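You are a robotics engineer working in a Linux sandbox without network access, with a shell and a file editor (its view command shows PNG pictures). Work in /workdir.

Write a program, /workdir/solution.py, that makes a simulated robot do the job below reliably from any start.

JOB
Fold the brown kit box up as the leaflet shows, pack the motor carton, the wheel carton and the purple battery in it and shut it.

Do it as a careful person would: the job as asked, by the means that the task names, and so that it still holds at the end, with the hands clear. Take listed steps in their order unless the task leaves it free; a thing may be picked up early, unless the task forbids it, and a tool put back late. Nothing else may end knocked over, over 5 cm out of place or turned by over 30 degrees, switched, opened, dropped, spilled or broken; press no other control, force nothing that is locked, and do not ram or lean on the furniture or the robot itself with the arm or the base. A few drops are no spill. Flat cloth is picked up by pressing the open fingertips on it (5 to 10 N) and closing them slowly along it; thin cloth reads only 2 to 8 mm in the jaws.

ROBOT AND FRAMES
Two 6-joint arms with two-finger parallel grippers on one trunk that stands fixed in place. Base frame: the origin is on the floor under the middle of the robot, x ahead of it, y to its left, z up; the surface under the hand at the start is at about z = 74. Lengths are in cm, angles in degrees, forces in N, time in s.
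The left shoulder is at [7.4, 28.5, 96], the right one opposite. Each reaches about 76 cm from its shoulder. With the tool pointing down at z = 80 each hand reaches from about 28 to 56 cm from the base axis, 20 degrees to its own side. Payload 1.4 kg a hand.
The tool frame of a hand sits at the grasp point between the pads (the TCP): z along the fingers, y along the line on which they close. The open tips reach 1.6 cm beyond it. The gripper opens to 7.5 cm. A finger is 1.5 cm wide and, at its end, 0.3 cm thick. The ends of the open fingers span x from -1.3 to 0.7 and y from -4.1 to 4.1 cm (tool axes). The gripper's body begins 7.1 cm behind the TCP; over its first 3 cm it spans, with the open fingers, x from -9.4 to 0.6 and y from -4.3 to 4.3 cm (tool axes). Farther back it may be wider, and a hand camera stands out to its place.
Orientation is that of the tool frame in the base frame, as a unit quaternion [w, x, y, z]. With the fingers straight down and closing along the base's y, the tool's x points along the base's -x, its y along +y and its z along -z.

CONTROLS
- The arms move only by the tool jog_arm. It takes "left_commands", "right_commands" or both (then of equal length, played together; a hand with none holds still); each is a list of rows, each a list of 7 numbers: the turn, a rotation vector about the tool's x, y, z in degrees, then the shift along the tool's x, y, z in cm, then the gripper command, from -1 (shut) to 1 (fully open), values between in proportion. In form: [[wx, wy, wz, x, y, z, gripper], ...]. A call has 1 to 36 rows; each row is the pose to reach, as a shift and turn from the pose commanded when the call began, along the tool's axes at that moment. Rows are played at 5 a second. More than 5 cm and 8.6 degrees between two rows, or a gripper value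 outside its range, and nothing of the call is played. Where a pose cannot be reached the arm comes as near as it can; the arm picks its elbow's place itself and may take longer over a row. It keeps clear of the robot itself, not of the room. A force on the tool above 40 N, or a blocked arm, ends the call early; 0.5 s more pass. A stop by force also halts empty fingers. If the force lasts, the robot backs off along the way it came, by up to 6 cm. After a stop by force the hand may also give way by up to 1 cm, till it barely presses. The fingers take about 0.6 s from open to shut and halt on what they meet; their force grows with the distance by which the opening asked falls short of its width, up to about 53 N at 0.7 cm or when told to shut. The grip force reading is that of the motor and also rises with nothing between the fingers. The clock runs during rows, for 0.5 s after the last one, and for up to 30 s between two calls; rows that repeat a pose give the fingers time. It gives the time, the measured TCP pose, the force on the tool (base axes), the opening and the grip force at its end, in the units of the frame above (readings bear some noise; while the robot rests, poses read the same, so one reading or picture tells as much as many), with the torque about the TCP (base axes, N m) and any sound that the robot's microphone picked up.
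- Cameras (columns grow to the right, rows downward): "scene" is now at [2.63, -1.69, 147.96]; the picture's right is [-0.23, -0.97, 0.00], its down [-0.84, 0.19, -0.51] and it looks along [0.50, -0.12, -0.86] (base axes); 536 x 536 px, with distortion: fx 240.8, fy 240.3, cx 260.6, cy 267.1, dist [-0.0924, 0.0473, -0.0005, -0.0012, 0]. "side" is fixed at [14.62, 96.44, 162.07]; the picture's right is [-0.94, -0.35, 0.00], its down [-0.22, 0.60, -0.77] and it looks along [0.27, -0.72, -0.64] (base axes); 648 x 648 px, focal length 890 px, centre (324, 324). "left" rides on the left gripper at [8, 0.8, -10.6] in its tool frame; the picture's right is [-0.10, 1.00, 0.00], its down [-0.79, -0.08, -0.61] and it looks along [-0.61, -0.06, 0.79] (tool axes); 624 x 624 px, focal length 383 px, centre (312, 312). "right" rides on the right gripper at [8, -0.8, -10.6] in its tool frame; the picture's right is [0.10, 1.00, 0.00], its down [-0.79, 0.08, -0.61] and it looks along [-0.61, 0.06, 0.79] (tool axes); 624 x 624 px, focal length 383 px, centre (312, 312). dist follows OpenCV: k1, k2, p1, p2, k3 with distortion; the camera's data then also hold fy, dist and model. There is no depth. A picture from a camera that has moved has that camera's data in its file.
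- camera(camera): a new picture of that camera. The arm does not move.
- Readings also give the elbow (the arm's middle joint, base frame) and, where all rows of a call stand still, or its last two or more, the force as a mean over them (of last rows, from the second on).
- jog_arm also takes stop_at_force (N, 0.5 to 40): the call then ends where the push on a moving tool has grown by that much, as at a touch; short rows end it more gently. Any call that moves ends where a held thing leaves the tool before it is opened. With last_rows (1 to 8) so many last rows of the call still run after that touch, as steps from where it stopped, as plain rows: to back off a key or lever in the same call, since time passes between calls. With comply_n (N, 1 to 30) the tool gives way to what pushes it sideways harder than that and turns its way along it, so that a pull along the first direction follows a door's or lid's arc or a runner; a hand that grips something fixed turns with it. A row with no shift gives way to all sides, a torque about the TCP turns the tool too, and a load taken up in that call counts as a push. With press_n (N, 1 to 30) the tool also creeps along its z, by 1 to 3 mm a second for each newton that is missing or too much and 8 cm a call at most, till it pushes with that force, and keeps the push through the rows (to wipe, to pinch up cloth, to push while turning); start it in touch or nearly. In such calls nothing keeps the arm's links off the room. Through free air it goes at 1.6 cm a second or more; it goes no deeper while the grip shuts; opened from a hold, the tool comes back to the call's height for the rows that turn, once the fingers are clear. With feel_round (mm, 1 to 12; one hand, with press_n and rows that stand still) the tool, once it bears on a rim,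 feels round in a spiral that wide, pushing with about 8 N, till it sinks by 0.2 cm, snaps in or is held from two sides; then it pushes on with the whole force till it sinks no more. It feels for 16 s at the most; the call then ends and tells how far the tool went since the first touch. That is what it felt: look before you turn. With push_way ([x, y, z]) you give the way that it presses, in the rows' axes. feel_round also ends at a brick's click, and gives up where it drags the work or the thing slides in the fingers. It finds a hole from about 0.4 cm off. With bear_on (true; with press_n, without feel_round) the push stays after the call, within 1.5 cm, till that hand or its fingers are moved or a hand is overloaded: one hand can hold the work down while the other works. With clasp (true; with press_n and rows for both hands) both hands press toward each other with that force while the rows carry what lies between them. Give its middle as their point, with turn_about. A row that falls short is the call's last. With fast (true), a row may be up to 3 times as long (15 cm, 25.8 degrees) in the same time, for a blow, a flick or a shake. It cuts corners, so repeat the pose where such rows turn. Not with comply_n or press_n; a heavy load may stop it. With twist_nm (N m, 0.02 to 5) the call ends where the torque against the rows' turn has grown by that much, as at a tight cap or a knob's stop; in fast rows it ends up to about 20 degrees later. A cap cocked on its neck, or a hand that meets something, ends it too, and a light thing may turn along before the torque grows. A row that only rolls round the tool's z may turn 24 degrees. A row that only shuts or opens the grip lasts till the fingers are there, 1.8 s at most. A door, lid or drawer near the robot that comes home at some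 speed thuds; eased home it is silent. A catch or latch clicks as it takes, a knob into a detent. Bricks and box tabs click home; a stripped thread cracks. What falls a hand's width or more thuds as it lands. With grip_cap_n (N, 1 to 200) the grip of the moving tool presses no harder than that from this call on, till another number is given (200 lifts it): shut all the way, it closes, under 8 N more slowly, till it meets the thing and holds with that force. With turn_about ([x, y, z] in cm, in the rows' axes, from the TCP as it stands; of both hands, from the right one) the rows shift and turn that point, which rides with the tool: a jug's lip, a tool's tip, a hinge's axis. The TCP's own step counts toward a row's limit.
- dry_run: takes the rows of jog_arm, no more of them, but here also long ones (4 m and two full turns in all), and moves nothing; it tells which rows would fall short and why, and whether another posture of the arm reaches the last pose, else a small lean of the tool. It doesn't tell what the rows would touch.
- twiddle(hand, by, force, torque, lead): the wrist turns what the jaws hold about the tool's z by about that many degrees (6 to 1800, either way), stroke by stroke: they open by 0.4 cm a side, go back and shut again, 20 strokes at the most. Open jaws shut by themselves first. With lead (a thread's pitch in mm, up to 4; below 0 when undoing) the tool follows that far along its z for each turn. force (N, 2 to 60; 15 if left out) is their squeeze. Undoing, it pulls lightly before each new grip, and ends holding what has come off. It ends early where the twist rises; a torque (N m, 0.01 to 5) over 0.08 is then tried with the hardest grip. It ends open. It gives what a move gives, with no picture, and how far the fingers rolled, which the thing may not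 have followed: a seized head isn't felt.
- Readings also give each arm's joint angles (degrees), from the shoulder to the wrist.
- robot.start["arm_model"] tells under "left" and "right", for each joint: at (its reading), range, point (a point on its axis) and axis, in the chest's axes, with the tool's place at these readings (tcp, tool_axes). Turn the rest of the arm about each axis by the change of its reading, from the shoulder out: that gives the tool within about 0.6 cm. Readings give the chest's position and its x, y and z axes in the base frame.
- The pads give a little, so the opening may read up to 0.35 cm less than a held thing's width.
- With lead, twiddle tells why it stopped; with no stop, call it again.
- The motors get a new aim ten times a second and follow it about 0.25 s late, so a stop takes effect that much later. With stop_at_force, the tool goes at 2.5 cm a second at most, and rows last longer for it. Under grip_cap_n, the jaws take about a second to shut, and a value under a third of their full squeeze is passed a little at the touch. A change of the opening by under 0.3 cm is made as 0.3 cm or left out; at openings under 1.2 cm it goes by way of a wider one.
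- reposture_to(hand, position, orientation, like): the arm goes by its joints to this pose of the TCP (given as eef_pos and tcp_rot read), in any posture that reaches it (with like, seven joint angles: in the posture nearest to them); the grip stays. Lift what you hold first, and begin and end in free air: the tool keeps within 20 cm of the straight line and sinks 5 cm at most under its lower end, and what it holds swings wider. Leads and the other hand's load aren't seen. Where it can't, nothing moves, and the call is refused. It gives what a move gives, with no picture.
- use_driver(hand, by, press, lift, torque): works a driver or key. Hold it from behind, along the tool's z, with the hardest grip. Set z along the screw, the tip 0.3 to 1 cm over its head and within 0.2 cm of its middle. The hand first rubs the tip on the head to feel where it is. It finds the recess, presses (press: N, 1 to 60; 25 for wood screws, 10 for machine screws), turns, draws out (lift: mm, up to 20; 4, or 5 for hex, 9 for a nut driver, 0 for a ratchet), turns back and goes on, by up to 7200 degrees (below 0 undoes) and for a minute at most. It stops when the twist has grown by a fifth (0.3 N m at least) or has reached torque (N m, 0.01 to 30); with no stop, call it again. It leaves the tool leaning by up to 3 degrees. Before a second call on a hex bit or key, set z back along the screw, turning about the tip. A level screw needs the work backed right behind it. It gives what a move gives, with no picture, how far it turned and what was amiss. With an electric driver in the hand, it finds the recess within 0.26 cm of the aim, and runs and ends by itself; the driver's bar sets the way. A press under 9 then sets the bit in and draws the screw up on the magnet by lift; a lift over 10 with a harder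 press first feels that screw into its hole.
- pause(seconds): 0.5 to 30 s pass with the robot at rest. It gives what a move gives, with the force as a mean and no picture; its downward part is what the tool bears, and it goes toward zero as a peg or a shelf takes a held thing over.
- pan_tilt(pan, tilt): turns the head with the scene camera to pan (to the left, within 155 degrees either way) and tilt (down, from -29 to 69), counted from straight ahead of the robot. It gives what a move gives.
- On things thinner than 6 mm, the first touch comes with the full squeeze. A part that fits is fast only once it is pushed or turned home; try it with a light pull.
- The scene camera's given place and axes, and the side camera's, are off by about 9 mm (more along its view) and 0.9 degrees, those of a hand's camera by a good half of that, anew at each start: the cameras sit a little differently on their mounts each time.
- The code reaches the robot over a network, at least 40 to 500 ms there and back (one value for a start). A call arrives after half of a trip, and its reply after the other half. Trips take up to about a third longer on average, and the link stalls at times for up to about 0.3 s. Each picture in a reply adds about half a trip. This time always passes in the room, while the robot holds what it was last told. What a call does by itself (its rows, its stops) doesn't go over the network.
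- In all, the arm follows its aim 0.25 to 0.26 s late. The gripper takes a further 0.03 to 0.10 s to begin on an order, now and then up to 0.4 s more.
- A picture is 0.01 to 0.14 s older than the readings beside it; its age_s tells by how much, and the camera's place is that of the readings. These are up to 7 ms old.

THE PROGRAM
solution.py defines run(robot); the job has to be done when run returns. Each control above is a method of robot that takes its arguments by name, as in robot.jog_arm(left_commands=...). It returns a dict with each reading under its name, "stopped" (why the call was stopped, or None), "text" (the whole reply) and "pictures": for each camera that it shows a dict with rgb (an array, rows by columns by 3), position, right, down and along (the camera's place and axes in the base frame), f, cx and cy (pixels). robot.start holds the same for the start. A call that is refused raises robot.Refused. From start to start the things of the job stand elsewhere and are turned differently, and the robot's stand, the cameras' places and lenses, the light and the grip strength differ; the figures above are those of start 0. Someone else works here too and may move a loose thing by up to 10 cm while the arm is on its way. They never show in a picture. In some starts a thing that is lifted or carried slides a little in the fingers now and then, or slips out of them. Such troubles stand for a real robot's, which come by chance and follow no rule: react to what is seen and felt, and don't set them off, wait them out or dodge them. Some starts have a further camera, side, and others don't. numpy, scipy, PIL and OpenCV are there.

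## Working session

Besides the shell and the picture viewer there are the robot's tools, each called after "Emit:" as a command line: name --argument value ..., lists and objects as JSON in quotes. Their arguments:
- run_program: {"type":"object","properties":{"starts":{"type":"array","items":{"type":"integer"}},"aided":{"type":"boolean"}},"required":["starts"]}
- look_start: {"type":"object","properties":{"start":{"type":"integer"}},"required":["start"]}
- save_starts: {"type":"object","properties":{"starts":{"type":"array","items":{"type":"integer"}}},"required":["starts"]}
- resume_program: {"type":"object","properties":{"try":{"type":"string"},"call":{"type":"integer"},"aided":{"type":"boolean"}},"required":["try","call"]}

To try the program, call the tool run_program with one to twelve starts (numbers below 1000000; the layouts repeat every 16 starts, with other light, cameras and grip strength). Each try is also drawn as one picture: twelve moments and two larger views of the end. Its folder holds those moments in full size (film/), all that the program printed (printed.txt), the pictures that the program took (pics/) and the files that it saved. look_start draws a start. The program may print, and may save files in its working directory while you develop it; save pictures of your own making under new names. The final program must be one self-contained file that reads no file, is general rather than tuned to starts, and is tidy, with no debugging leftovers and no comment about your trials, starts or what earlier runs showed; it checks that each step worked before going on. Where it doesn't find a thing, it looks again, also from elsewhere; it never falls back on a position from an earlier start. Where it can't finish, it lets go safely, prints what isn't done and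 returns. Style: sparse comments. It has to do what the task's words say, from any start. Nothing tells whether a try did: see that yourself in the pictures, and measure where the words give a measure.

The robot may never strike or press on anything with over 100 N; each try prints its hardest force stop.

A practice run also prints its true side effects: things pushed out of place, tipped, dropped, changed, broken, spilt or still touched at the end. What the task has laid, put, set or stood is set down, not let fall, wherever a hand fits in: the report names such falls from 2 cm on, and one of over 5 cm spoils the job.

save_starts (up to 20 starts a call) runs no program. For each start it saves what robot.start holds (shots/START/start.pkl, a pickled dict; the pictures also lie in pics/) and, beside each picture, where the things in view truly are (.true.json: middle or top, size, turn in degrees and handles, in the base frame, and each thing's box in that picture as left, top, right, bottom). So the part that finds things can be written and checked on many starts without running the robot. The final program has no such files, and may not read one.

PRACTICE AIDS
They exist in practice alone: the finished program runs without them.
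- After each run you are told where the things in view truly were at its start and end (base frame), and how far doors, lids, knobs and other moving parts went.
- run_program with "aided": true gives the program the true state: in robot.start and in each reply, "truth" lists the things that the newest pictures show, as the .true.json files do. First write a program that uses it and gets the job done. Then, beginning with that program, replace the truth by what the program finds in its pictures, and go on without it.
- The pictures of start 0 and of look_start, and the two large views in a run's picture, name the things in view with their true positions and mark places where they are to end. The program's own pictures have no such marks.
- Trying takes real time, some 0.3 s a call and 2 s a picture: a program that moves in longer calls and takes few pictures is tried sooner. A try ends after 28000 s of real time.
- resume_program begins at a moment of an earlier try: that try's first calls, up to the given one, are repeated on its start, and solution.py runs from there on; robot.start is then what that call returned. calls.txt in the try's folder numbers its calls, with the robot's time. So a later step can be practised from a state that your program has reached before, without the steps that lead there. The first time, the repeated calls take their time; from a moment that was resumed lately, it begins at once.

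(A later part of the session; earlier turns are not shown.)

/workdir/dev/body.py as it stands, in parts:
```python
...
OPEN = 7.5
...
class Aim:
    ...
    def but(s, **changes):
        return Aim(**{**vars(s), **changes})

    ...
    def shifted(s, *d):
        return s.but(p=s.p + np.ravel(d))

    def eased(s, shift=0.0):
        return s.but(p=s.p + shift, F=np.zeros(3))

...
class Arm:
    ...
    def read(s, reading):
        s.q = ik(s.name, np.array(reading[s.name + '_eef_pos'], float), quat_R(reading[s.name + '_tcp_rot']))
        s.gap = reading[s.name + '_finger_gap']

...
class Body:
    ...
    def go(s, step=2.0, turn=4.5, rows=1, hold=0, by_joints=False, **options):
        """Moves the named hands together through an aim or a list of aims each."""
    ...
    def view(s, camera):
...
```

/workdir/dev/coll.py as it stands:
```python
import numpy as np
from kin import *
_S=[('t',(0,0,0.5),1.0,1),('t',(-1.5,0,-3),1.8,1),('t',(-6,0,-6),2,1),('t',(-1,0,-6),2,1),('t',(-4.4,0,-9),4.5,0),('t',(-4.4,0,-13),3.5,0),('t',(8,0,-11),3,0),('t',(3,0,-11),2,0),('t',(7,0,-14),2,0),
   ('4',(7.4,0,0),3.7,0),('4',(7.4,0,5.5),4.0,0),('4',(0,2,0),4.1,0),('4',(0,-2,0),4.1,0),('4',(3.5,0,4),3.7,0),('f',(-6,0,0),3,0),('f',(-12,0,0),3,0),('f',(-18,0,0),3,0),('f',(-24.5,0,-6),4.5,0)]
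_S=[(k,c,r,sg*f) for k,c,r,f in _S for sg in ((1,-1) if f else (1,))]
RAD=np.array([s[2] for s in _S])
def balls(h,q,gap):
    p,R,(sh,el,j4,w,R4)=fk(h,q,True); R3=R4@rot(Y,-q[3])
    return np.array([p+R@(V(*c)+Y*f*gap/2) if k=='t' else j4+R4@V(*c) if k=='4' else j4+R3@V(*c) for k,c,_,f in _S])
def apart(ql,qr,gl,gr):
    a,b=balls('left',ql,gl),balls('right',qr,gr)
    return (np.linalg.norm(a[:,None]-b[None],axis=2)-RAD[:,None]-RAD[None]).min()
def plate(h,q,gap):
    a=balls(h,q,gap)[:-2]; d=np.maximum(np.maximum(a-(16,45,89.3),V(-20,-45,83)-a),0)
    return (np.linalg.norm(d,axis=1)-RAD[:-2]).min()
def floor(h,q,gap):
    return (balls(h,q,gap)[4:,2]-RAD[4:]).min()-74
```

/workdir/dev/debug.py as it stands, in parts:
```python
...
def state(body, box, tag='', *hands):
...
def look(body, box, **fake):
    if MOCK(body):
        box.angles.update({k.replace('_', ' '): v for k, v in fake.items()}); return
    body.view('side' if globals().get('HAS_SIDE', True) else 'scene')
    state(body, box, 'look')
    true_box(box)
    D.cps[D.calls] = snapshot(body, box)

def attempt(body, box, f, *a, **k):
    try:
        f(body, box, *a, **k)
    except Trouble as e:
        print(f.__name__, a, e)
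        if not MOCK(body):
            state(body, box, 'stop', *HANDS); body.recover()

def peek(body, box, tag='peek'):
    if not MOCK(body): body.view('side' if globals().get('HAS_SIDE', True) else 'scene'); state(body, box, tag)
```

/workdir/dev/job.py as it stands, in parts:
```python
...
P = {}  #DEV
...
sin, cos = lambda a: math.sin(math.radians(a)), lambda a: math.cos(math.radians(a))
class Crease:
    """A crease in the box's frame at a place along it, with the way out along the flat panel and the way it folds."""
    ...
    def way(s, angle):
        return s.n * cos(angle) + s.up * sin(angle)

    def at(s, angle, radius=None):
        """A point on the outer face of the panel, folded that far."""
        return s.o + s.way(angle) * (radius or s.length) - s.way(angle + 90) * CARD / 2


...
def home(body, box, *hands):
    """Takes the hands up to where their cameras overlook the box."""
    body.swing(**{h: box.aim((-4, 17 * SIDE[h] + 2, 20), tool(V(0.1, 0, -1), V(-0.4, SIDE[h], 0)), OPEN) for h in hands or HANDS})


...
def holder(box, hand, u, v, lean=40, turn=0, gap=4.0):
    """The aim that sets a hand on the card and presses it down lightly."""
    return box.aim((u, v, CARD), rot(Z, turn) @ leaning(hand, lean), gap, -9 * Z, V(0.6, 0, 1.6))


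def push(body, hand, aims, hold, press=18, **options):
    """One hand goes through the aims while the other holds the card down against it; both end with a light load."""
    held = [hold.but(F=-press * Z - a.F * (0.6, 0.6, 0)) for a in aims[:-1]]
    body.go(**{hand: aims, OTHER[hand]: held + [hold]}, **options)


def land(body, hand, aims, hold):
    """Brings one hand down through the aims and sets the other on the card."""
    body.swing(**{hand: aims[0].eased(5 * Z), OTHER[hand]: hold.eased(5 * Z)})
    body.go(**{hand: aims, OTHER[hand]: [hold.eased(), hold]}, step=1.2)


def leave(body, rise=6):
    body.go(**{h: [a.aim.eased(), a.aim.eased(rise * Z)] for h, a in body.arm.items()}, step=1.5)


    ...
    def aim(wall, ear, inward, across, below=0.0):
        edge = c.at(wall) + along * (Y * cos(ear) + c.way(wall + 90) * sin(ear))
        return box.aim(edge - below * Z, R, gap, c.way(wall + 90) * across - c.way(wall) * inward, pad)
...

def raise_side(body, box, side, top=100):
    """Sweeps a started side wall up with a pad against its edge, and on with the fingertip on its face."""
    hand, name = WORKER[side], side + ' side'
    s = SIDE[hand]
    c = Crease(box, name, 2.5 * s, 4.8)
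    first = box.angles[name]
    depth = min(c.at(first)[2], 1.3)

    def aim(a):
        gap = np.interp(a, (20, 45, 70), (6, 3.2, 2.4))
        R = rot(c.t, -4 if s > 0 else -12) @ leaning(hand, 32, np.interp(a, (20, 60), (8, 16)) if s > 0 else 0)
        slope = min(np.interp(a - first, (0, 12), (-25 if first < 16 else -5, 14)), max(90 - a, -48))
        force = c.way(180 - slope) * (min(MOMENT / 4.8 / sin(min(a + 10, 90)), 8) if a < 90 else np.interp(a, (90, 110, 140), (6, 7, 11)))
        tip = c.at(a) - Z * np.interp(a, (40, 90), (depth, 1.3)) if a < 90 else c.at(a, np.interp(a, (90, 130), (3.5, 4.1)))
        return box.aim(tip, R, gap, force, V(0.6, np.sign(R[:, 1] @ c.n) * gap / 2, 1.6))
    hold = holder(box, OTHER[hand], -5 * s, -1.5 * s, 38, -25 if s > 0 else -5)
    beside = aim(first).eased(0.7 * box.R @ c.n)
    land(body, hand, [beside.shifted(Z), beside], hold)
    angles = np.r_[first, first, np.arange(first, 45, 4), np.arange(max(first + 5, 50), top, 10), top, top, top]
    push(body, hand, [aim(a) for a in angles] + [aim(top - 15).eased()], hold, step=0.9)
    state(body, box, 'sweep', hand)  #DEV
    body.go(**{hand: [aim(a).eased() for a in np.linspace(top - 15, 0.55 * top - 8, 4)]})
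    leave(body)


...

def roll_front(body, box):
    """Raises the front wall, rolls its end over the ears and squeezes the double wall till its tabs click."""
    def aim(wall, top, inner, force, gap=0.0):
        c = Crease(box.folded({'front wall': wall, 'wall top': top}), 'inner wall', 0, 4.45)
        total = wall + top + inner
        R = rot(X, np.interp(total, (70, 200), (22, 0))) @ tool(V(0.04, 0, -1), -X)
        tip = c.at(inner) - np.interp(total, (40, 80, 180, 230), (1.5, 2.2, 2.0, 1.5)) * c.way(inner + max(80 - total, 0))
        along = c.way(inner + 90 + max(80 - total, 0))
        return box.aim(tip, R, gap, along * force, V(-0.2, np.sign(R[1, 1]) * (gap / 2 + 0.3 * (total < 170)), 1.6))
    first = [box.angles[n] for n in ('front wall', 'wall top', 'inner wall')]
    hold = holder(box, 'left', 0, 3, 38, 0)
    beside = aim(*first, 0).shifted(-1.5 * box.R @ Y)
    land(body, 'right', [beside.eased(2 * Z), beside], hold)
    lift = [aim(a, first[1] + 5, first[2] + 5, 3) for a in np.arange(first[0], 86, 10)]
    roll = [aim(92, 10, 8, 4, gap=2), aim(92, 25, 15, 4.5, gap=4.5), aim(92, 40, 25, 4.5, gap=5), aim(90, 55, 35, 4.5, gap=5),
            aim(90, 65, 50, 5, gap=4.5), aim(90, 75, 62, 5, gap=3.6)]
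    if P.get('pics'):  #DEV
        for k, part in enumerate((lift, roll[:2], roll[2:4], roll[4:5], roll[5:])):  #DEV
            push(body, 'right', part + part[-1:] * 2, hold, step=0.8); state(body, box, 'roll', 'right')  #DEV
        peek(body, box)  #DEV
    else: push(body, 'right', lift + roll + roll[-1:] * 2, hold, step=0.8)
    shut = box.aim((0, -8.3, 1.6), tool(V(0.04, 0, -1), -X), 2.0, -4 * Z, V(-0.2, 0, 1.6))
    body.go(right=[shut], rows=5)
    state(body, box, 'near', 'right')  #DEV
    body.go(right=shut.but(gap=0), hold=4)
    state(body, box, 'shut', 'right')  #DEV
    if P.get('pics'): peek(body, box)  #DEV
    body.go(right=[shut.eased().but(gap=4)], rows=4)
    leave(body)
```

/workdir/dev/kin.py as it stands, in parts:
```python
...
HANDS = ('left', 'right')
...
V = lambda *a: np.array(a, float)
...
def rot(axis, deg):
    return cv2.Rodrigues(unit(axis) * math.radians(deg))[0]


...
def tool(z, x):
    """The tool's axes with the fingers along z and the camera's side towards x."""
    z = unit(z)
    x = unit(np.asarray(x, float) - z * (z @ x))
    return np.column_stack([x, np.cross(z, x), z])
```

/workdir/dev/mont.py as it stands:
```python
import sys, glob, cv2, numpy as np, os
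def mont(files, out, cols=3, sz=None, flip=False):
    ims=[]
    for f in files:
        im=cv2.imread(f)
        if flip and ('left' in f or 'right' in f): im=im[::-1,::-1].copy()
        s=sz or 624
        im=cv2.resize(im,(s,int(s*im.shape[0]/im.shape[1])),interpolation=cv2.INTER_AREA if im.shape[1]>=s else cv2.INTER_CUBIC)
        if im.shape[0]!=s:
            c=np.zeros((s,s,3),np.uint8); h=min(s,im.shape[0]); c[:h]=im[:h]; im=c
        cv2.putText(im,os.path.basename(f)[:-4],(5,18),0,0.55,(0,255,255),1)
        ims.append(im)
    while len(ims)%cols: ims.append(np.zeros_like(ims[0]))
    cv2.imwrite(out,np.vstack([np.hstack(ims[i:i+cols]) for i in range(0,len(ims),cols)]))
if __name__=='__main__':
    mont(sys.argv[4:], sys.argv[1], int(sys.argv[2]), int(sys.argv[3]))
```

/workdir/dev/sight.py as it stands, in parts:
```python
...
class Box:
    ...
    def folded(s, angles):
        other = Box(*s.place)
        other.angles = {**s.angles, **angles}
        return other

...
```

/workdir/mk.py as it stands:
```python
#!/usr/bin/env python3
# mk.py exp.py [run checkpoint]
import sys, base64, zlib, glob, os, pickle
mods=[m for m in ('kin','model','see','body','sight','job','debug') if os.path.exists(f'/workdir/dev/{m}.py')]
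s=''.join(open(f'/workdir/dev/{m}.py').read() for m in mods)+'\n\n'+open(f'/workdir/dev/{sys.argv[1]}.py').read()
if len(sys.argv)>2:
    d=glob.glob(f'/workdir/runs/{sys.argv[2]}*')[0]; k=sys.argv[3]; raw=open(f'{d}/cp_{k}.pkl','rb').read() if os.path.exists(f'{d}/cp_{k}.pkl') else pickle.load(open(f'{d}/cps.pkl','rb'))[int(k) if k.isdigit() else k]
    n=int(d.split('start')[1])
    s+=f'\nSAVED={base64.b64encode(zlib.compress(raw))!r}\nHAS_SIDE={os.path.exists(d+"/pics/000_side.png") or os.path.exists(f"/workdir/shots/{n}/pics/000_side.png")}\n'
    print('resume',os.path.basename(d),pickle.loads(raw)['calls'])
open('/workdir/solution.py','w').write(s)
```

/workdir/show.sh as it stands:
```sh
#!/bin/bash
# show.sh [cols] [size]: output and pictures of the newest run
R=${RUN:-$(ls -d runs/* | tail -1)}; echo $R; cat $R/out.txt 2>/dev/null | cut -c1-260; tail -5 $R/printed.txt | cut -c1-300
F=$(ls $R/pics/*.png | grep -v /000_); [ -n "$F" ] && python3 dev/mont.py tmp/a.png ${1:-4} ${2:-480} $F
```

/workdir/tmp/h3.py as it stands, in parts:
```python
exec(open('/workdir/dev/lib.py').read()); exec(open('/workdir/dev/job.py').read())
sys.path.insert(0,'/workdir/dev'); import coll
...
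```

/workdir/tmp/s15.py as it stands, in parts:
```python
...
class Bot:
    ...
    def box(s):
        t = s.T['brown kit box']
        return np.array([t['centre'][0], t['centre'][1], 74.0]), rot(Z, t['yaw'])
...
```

```bash
cd /workdir && ./show.sh 3 500
```

```text
runs/078_start11
[110 290s] roll: box 0.0 0.0 0.1 y0 t0 | IW 4 WT 5 FW 88 RFE 92 LFE 91 RS 79 LS 74 RBE -2 LBE -4 | r 0.5,-8.5,8.4 e 0.5,1.0,0.5 F -0,2,-1 g 0.0/40
[111 293s] roll: box 0.0 0.0 0.1 y0 t0 | IW 13 WT 20 FW 97 RFE 137 LFE 119 RS 77 LS 72 RBE -2 LBE -4 | r 0.5,-5.6,8.2 e 0.5,1.1,0.7 F -0,2,-5 g 4.5/0
[112 296s] roll: box 0.0 0.0 0.1 y0 t0 | IW 13 WT 49 FW 98 RFE 134 LFE 124 LS 72 RS 76 RBE -2 LBE -4 | r 0.5,-4.7,6.4 e 0.5,0.9,0.9 F -0,-0,-7 g 4.9/1
[113 298s] roll: box 0.0 0.0 0.1 y0 t0 | IW 12 WT 56 FW 97 RFE 128 LFE 128 LS 75 RS 75 LBE -4 RBE -2 | r 0.6,-4.9,6.0 e 0.6,0.6,1.7 F -0,-1,-12 g 4.6/1
[114 301s] roll: box 0.0 0.0 0.1 y0 t0 | IW 14 WT 63 FW 96 RFE 131 LFE 131 LS 79 RS 79 LBE -4 RBE -2 | r 0.5,-4.9,5.6 e 0.5,1.0,2.5 F 0,-3,-11 g 3.6/2
[115 301s] peek: box 0.0 0.0 0.1 y0 t0 | IW 14 WT 63 FW 96 RFE 131 LFE 131 LS 79 RS 79 LBE -4 RBE -2
[116 302s] near: box 0.0 0.0 0.1 y0 t0 | IW 10 WT 72 FW 94 RFE 133 LFE 133 LS 82 RS 82 LBE -4 RBE -2 | r 0.7,-6.2,5.4 e 0.7,2.1,3.8 F 1,-1,-11 g 2.0/2
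[117 304s] shut: box 0.0 0.0 0.1 y0 t0 | IW 8 WT 74 FW 94 RFE 131 LFE 132 LS 83 RS 83 LBE -4 RBE -2 | r 0.8,-6.2,5.4 e 0.8,2.1,3.8 F 1,-1,-12 g 0.0/39
[118 304s] peek: box 0.0 0.0 0.1 y0 t0 | IW 8 WT 74 FW 94 RFE 131 LFE 132 LS 83 RS 83 LBE -4 RBE -2
[121 308s] look: box -0.1 0.2 0.1 y0 t0 | IW 1 WT 46 FW 61 RFE 92 LFE 91 RS 80 LS 74 RBE -2 LBE -4
```

```bash
cd /workdir && python3 - <<'E'
s=open('dev/job.py').read()
s=s.replace("def raise_side(body, box, side, top=100):","def raise_side(body, box, side, top=100, most=11):")
s=s.replace("np.interp(a, (90, 110, 140), (6, 7, 11)))","np.interp(a, (90, 110, 130, 160), (6, 7, 11, most)))")
s=s.replace("max(90 - a, -48))","max(90 - a, -62))")
s=s.replace("c.at(a, np.interp(a, (90, 130), (3.5, 4.1)))","c.at(a, 3.5)")
s=s.replace("push(body, hand, [aim(a) for a in angles] + [aim(top - 15).eased()], hold, step=0.9)","push(body, hand, [aim(a) for a in angles] + [aim(top - 15).eased()][:P.get('end', 1)], hold, step=0.9)")
open('dev/job.py','w').write(s)
E
cat > dev/e40.py <<'E'
def exp(body, box):
    P.update(end=0)
    for most in (15, 20):
        for side in HANDS:
            attempt(body, box, raise_side, side, 165, most); look(body, box)
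E
./mk.py e40 072 71 && python3 dev/mock.py 11
```

```text
resume 072_start11 71
mock ok 60
  near raise_side:821:right arms/sent/plate/table/joint/endlag [  1.1   2.6   8.    2.7  51.  -41. ]
  near raise_side:823:right arms/sent/plate/table/joint/endlag [ 1.1  2.3  8.8  2.7 51.5 -1. ]
```

```bash
cd /workdir && sed -i "s/\[:P.get('end', 1)\]//; s/-5 \* s, -1.5 \* s, 38/-5 * s, -2.2 * s, 38/" dev/job.py && ./mk.py e40 072 71 && python3 dev/mock.py 11
```

```text
resume 072_start11 71
mock ok 58
  near raise_side:821:right arms/sent/plate/table/joint/endlag [  1.5   4.4   8.    2.7  51.  -12.8]
  near raise_side:823:right arms/sent/plate/table/joint/endlag [ 1.9  5.4  8.8  2.7 51.5 -1. ]
```

Emit:
resume_program --try "072_start11" --call 71 --aided true

```text
start 11: the program ran to its end; ended at 256 s after 24 calls; force stops 0; side effects: none; picture: runs/079_start11/film.png
truly, at the start (base frame, cm): brown kit box middle [38.7, 5.2, 74.1], turned 9.0 degrees; motor carton middle [48.6, -21.8, 75.9], turned -85.0 degrees; brown kit box inside top [38.7, 5.4, 74.3], turned 9.0 degrees; wheel carton middle [41.2, -22.2, 75.6], turned -85.0 degrees; purple battery middle [33.7, -22.6, 75.2], turned -90.0 degrees; blue parts tray middle [41.2, -22.2, 74.6], turned -87.0 degrees; brown kit box inner wall middle [41.3, -11.1, 74.1], turned to 0.0 degrees (shut 90.0, open 0.0); brown kit box left side middle [27.3, 3.4, 74.1], turned to 0.0 degrees (shut 90.0, open 0.0); brown kit box left front ear middle [29.0, -7.7, 74.1], turned to -0.0 degrees (shut 90.0, open 0.0); brown kit box wall top middle [40.9, -8.4, 74.1], turned to -0.0 degrees (shut 90.0, open 0.0); brown kit box front wall middle [40.4, -5.7, 74.1], turned to -0.0 degrees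 (shut 90.0, open 0.0); brown kit box left back ear middle [25.6, 14.3, 74.1], turned to 0.0 degrees (shut 90.0, open 0.0); brown kit box back wall middle [37.0, 16.2, 74.1], turned to -0.0 degrees (shut 90.0, open 0.0); brown kit box right front ear middle [51.9, -4.1, 74.1], turned to -0.0 degrees (shut 90.0, open 0.0); brown kit box left lid wing middle [24.9, 25.3, 74.1], turned to 0.0 degrees (shut 90.0, open 0.0); brown kit box right side middle [50.1, 7.0, 74.1], turned to 0.0 degrees (shut 90.0, open 0.0)
truly, at the end (base frame, cm): brown kit box middle [40.9, 9.8, 74.1], turned 4.0 degrees; motor carton middle [48.6, -21.8, 75.9], turned -85.0 degrees; brown kit box inside top [40.9, 9.9, 74.3], turned 4.0 degrees; wheel carton middle [41.2, -22.2, 75.6], turned -85.0 degrees; purple battery middle [33.7, -22.6, 75.2], turned -90.0 degrees; brown kit box left side middle [30.9, 9.1, 76.4], turned to 68.2 degrees (shut 90.0, open 0.0); brown kit box right side middle [50.3, 10.4, 76.6], turned to 83.9 degrees (shut 90.0, open 0.0); brown kit box left front ear middle [31.4, -2.1, 76.3], turned to -3.6 degrees (shut 90.0, open 0.0); brown kit box right back ear middle [49.8, 21.4, 76.5], turned to -4.6 degrees (shut 90.0, open 0.0); brown kit box front wall middle [41.6, -1.3, 74.2], turned to 0.1 degrees (shut 90.0, open 0.0); brown kit box wall top middle [41.8, -4.0, 74.2], turned to -0.0 degrees (shut 90.0, open 0.0); brown kit box left back ear middle [30.0, 20.1, 76.3], turned to -3.6 degrees (shut 90.0, open 0.0); brown kit box right front ear middle [51.5, -0.8, 76.5], turned to -9.1 degrees (shut 90.0, open 0.0); brown kit box back wall middle [40.2, 20.8, 74.2], turned to 0.1 degrees (shut 90.0, open 0.0); brown kit box inner wall middle [42.0, -6.7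, 74.2], turned to -0.0 degrees (shut 90.0, open 0.0); box leaflet middle [69.7, 18.1, 87.3], turned -85.0 degrees
truly, parts that move: brown kit box inner wall turns from 90 (shut) to 0 (open) degrees: 0 at the start, 0 to 0 on the way, -0 at the end; brown kit box left side turns from 90 (shut) to 0 (open) degrees: 0 at the start, 0 to 73.9 on the way, 68.2 at the end; brown kit box left front ear turns from 90 (shut) to 0 (open) degrees: -0 at the start, -3.7 to -0 on the way, -3.6 at the end; brown kit box wall top turns from 90 (shut) to 0 (open) degrees: -0 at the start, -0 to -0 on the way, -0 at the end; brown kit box front wall turns from 90 (shut) to 0 (open) degrees: -0 at the start, -0 to 0.1 on the way, 0.1 at the end; brown kit box left back ear turns from 90 (shut) to 0 (open) degrees: 0 at the start, -3.6 to 0 on the way, -3.6 at the end; brown kit box back wall turns from 90 (shut) to 0 (open) degrees: -0 at the start, -0 to 0.1 on the way, 0.1 at the end; brown kit box right front ear turns from 90 (shut) to 0 (open) degrees: -0 at the start, -9.1 to -0 on the way, -9.1 at the end
```

```bash
cd /workdir && ./show.sh 3 500
```

```text
runs/079_start11
[74 208s] sweep: box 0.0 0.0 0.1 y0 t0 | RS 79 LS 74 LFE -4 RBE -2 RFE -4 LBE -4 | r -5.9,-3.3,1.5 e 0.3,-0.8,-0.5 F -1,1,-0 g 2.4/0
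[77 211s] look: box 0.0 0.0 0.1 y0 t0 | RS 79 LS 70 RBE -2 LFE -4 RFE -4 LBE -4
[80 222s] sweep: box 0.0 0.0 0.1 y0 t0 | RS 121 LS 69 RBE -5 LFE -4 RFE -6 LBE -4 | l 7.5,2.8,3.0 e 1.3,0.3,0.9 F 2,-3,-7 g 2.4/1
[83 226s] look: box 0.0 0.0 0.1 y0 t0 | LS 69 RS 82 LFE -4 RBE -5 LBE -4 RFE -6
[86 237s] sweep: box 0.0 0.0 0.1 y0 t0 | RS 82 LS 74 LFE -4 RBE -4 RFE -6 LBE -4 | r -5.9,-3.0,1.8 e 0.2,-0.5,-0.3 F -1,0,1 g 2.5/0
[89 241s] look: box 0.0 0.0 0.1 y0 t0 | RS 82 LS 68 RBE -4 LFE -4 RFE -6 LBE -4
[92 252s] sweep: box 0.0 0.1 0.1 y0 t0 | RS 119 LS 68 RBE -5 LFE -4 RFE -9 LBE -4 | l 7.6,2.9,3.0 e 1.4,0.4,1.0 F 1,-3,-6 g 2.4/1
[95 256s] look: box 0.0 0.1 0.1 y0 t0 | LS 68 RS 84 LFE -4 RBE -5 LBE -4 RFE -9
```

```bash
cd /workdir && python3 - <<'E'
s=open('dev/job.py').read()
a=s.index('def roll_front')
s=s[:a]+'''def on_flap(box, wall, top, inner, radius, force=0.0, slope=None, room=None, lean=20):
    """The right hand's inner fingertip on the inner wall; with room, the outer one stands that far from the front wall."""
    c = Crease(box.folded({'front wall': wall, 'wall top': top}), 'inner wall', 0, 4.45)
    front, total = Crease(box, 'front wall', 0, 4.8), wall + top + inner
    R = rot(X, lean) @ tool(V(0.04, 0, -1), -X)
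    across = R[:, 1] * np.sign(R[1, 1])
    facing = inner + max(80 - total, 0)
    tip = c.at(inner) - (4.45 - radius) * c.way(facing)
    normal = front.way(wall + 90)
    gap = 0.0 if room is None else min(((tip - front.at(wall)) @ normal + room) / (across @ normal), OPEN)
    along = c.way(facing + 90) if slope is None else Y * cos(slope) + Z * sin(slope)
    return box.aim(tip, R, gap, along * force, V(-0.2, np.sign(R[1, 1]) * (gap / 2 + 0.3 * (total < 160)), 1.6))


def raise_front(body, box):
    """Pushes the front wall upright and on till the creases at its top have set."""
    wall, top, inner = (box.angles[n] for n in ('front wall', 'wall top', 'inner wall'))
    hold = holder(box, 'left', 0, 3, 38, 0)
    beside = on_flap(box, wall, top, inner, 2.7).shifted(-1.5 * box.R @ Y)
    land(body, 'right', [beside.eased(2 * Z), beside], hold)
    up = [on_flap(box, a, top + 5, inner + 5, 2.4, 3) for a in np.arange(wall, 86, 10)]
    over = [on_flap(box, 92, a, 10, 2.4, 4.5) for a in (10, 25, 40, 55, 65, 65)]
    push(body, 'right', up + over + [on_flap(box, 75, 50, 5, 2.4)], hold, step=0.8)
    state(body, box, 'over', 'right')  #DEV
    body.go(right=on_flap(box, 45, 30, 0, 2.4))
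    leave(body)


def roll_front(body, box):
    """Rolls the inner wall over the ears while the front wall still leans out, and squeezes the two till the tabs click."""
    wall, top, inner = (box.angles[n] for n in ('front wall', 'wall top', 'inner wall'))
    hold = holder(box, 'left', 0, 3, 38, 0)
    beside = on_flap(box, wall, top, inner, 2.6).shifted(-1.2 * box.R @ Y)
    land(body, 'right', [beside.eased(2 * Z), beside], hold)
    over = [on_flap(box, wall, top, inner, 2.6, 1), on_flap(box, 72, 58, 5, 2.6, 2.5, -55), on_flap(box, 76, 75, 10, 2.6, 4, -85, 1.5),
            on_flap(box, 78, 90, 12, 2.6, 5, -90, 0.8)]
    down = [on_flap(box, a, 90, b, r, 6, slope, 0.0, lean) for a, b, r, slope, lean in (
        (82, 25, 2.6, -75, 20), (85, 40, 2.7, -60, 15), (87, 55, 2.9, -45, 8), (89, 70, 3.1, -35, 3))]
    if P.get('pics'):  #DEV
        for k, part in enumerate((over[:3], over[3:], *([d] for d in down))):  #DEV
            push(body, 'right', part + part[-1:] * 2, hold, step=0.6); state(body, box, 'roll', 'right')  #DEV
        peek(body, box)  #DEV
    else: push(body, 'right', over + down + down[-1:] * 2, hold, step=0.6)
    shut = box.aim((0, -8.3, 1.6), tool(V(0.04, 0, -1), -X), 0, V(0, 4, -3), V(-0.2, 0, 1.6))
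    body.go(right=shut, hold=4)
    state(body, box, 'shut', 'right')  #DEV
    if P.get('pics'): peek(body, box)  #DEV
    body.go(right=[shut.eased().but(gap=4)], rows=4)
    leave(body)
'''
open('dev/job.py','w').write(s)
E
cat > dev/e40.py <<'E'
def exp(body, box):
    P.update(pics=1)
    attempt(body, box, roll_front); look(body, box)
    home(body, box); body.view('left'); body.view('right')
E
./mk.py e40 078 121 && python3 dev/mock.py 11
```

```text
resume 078_start11 121
mock ok 30
```

Emit:
resume_program --try "078_start11" --call 121 --aided true

```text
start 11: the program ran to its end; ended at 338 s after 17 calls; force stops 0; side effects: none; picture: runs/080_start11/film.png
truly, at the start (base frame, cm): brown kit box middle [38.7, 5.2, 74.1], turned 9.0 degrees; motor carton middle [48.6, -21.8, 75.9], turned -85.0 degrees; brown kit box inside top [38.7, 5.4, 74.3], turned 9.0 degrees; wheel carton middle [41.2, -22.2, 75.6], turned -85.0 degrees; purple battery middle [33.7, -22.6, 75.2], turned -90.0 degrees; blue parts tray middle [41.2, -22.2, 74.6], turned -87.0 degrees; brown kit box inner wall middle [41.3, -11.1, 74.1], turned to 0.0 degrees (shut 90.0, open 0.0); brown kit box left side middle [27.3, 3.4, 74.1], turned to 0.0 degrees (shut 90.0, open 0.0); brown kit box left front ear middle [29.0, -7.7, 74.1], turned to -0.0 degrees (shut 90.0, open 0.0); brown kit box wall top middle [40.9, -8.4, 74.1], turned to -0.0 degrees (shut 90.0, open 0.0); brown kit box front wall middle [40.4, -5.7, 74.1], turned to -0.0 degrees (shut 90.0, open 0.0); brown kit box left back ear middle [25.6, 14.3, 74.1], turned to 0.0 degrees (shut 90.0, open 0.0); brown kit box back wall middle [37.0, 16.2, 74.1], turned to -0.0 degrees (shut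 90.0, open 0.0); brown kit box right front ear middle [51.9, -4.1, 74.1], turned to -0.0 degrees (shut 90.0, open 0.0); brown kit box left lid wing middle [24.9, 25.3, 74.1], turned to 0.0 degrees (shut 90.0, open 0.0); brown kit box right side middle [50.1, 7.0, 74.1], turned to 0.0 degrees (shut 90.0, open 0.0)
truly, at the end (base frame, cm): brown kit box middle [40.7, 12.7, 74.1], turned 4.0 degrees; motor carton middle [48.6, -21.8, 75.9], turned -85.0 degrees; brown kit box inside top [40.7, 12.9, 74.3], turned 4.0 degrees; wheel carton middle [41.2, -22.2, 75.6], turned -85.0 degrees; purple battery middle [33.7, -22.6, 75.2], turned -90.0 degrees; brown kit box inner wall middle [41.5, 1.1, 81.1], turned to -0.5 degrees (shut 90.0, open 0.0); brown kit box wall top middle [41.5, 1.3, 78.4], turned to 31.2 degrees (shut 90.0, open 0.0); brown kit box left front ear middle [34.3, 4.0, 77.3], turned to 90.2 degrees (shut 90.0, open 0.0); brown kit box front wall middle [41.4, 2.7, 76.1], turned to 55.1 degrees (shut 90.0, open 0.0); brown kit box left back ear middle [30.1, 23.1, 76.4], turned to -3.5 degrees (shut 90.0, open 0.0); brown kit box lid middle [39.4, 34.3, 74.1], turned to -0.0 degrees (shut 90.0, open 0.0); brown kit box right front ear middle [48.0, 4.9, 77.0], turned to 91.4 degrees (shut 90.0, open 0.0); brown kit box left lid wing middle [28.8, 33.9, 74.2], turned to 1.2 degrees (shut 90.0, open 0.0); brown kit box back wall middle [40.0, 23.8, 74.1], turned to -0.0 degrees (shut 90.0, open 0.0); brown kit box right back ear middle [49.7, 24.3, 76.5], turned to -1.5 degrees (shut 90.0, open 0.0); brown kit box left side middle [30.9, 12.1, 76.5], turned to 73.9 degrees (shut 90.0, open 0.0)
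truly, parts that move: brown kit box inner wall turns from 90 (shut) to 0 (open) degrees: 0 at the start, -6.1 to 13.7 on the way, -0.5 at the end; brown kit box left side turns from 90 (shut) to 0 (open) degrees: 0 at the start, 0 to 83.1 on the way, 73.9 at the end; brown kit box left front ear turns from 90 (shut) to 0 (open) degrees: -0 at the start, -0 to 133.3 on the way, 90.2 at the end; brown kit box wall top turns from 90 (shut) to 0 (open) degrees: -0 at the start, -0 to 81.1 on the way, 31.2 at the end; brown kit box front wall turns from 90 (shut) to 0 (open) degrees: -0 at the start, -0 to 97.7 on the way, 55.1 at the end; brown kit box left back ear turns from 90 (shut) to 0 (open) degrees: 0 at the start, -3.6 to 0 on the way, -3.5 at the end; brown kit box back wall turns from 90 (shut) to 0 (open) degrees: -0 at the start, -0 to 0.1 on the way, -0 at the end; brown kit box right front ear turns from 90 (shut) to 0 (open) degrees: -0 at the start, -0 to 136.8 on the way, 91.4 at the end
```

```bash
cd /workdir && ./show.sh 3 500
```

```text
runs/080_start11
[124 316s] roll: box -1.0 1.6 0.1 y2 t0 | WT 44 IW 1 FW 52 LFE 90 RFE 92 RS 79 LS 74 RBE -2 LBE -4 | r -1.0,-7.6,4.2 e -1.0,-0.8,-1.9 F 0,-0,0 g 4.9/0
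[125 319s] roll: box -1.0 1.6 0.1 y2 t0 | WT 44 IW 1 FW 52 RFE 92 LFE 90 RS 79 LS 74 RBE -2 LBE -4 | r -0.5,-7.7,3.1 e -0.5,-1.3,-2.1 F -0,1,-2 g 4.3/0
[126 321s] roll: box -1.0 1.6 0.1 y2 t0 | WT 43 FW 51 IW 1 RFE 92 LFE 90 RS 79 LS 74 RBE -2 LBE -4 | r -0.3,-6.8,2.2 e -0.3,-0.8,-2.1 F -0,0,0 g 3.3/0
[127 324s] roll: box -1.0 1.6 0.1 y2 t0 | FW 61 WT 43 IW 1 RFE 92 LFE 90 RS 79 LS 74 RBE -2 LBE -4 | r -0.4,-5.9,2.1 e -0.4,0.2,-1.5 F -0,1,-0 g 3.0/0
[128 326s] roll: box -1.0 1.6 0.1 y2 t0 | FW 76 WT 34 IW -2 RFE 92 LFE 90 RS 79 LS 74 RBE -2 LBE -4 | r -0.4,-5.3,2.0 e -0.4,1.0,-0.8 F 0,2,-1 g 2.5/1
[129 328s] roll: box -1.0 1.6 0.1 y2 t0 | FW 81 WT 30 IW -2 RFE 92 LFE 90 RS 79 LS 74 RBE -2 LBE -4 | r -0.4,-5.7,2.0 e -0.4,1.1,-0.1 F 0,3,-2 g 2.1/3
[130 328s] peek: box -1.0 1.6 0.1 y2 t0 | FW 81 WT 30 IW -2 RFE 92 LFE 90 RS 79 LS 74 RBE -2 LBE -4
[131 330s] shut: box -1.0 1.6 0.1 y1 t0 | WT 12 FW 86 IW -6 RFE 92 LFE 90 RS 79 LS 74 RBE -2 LBE -4 | r -0.3,-7.3,2.1 e -0.3,1.0,0.5 F 1,3,-3 g 0.3/9
[132 330s] peek: box -1.0 1.6 0.1 y1 t0 | WT 12 FW 86 IW -6 RFE 92 LFE 90 RS 79 LS 74 RBE -2 LBE -4
[135 334s] look: box -1.0 1.8 0.1 y2 t0 | WT 31 FW 57 RFE 91 LFE 90 RS 79 LS 74 RBE -2 LBE -4
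```

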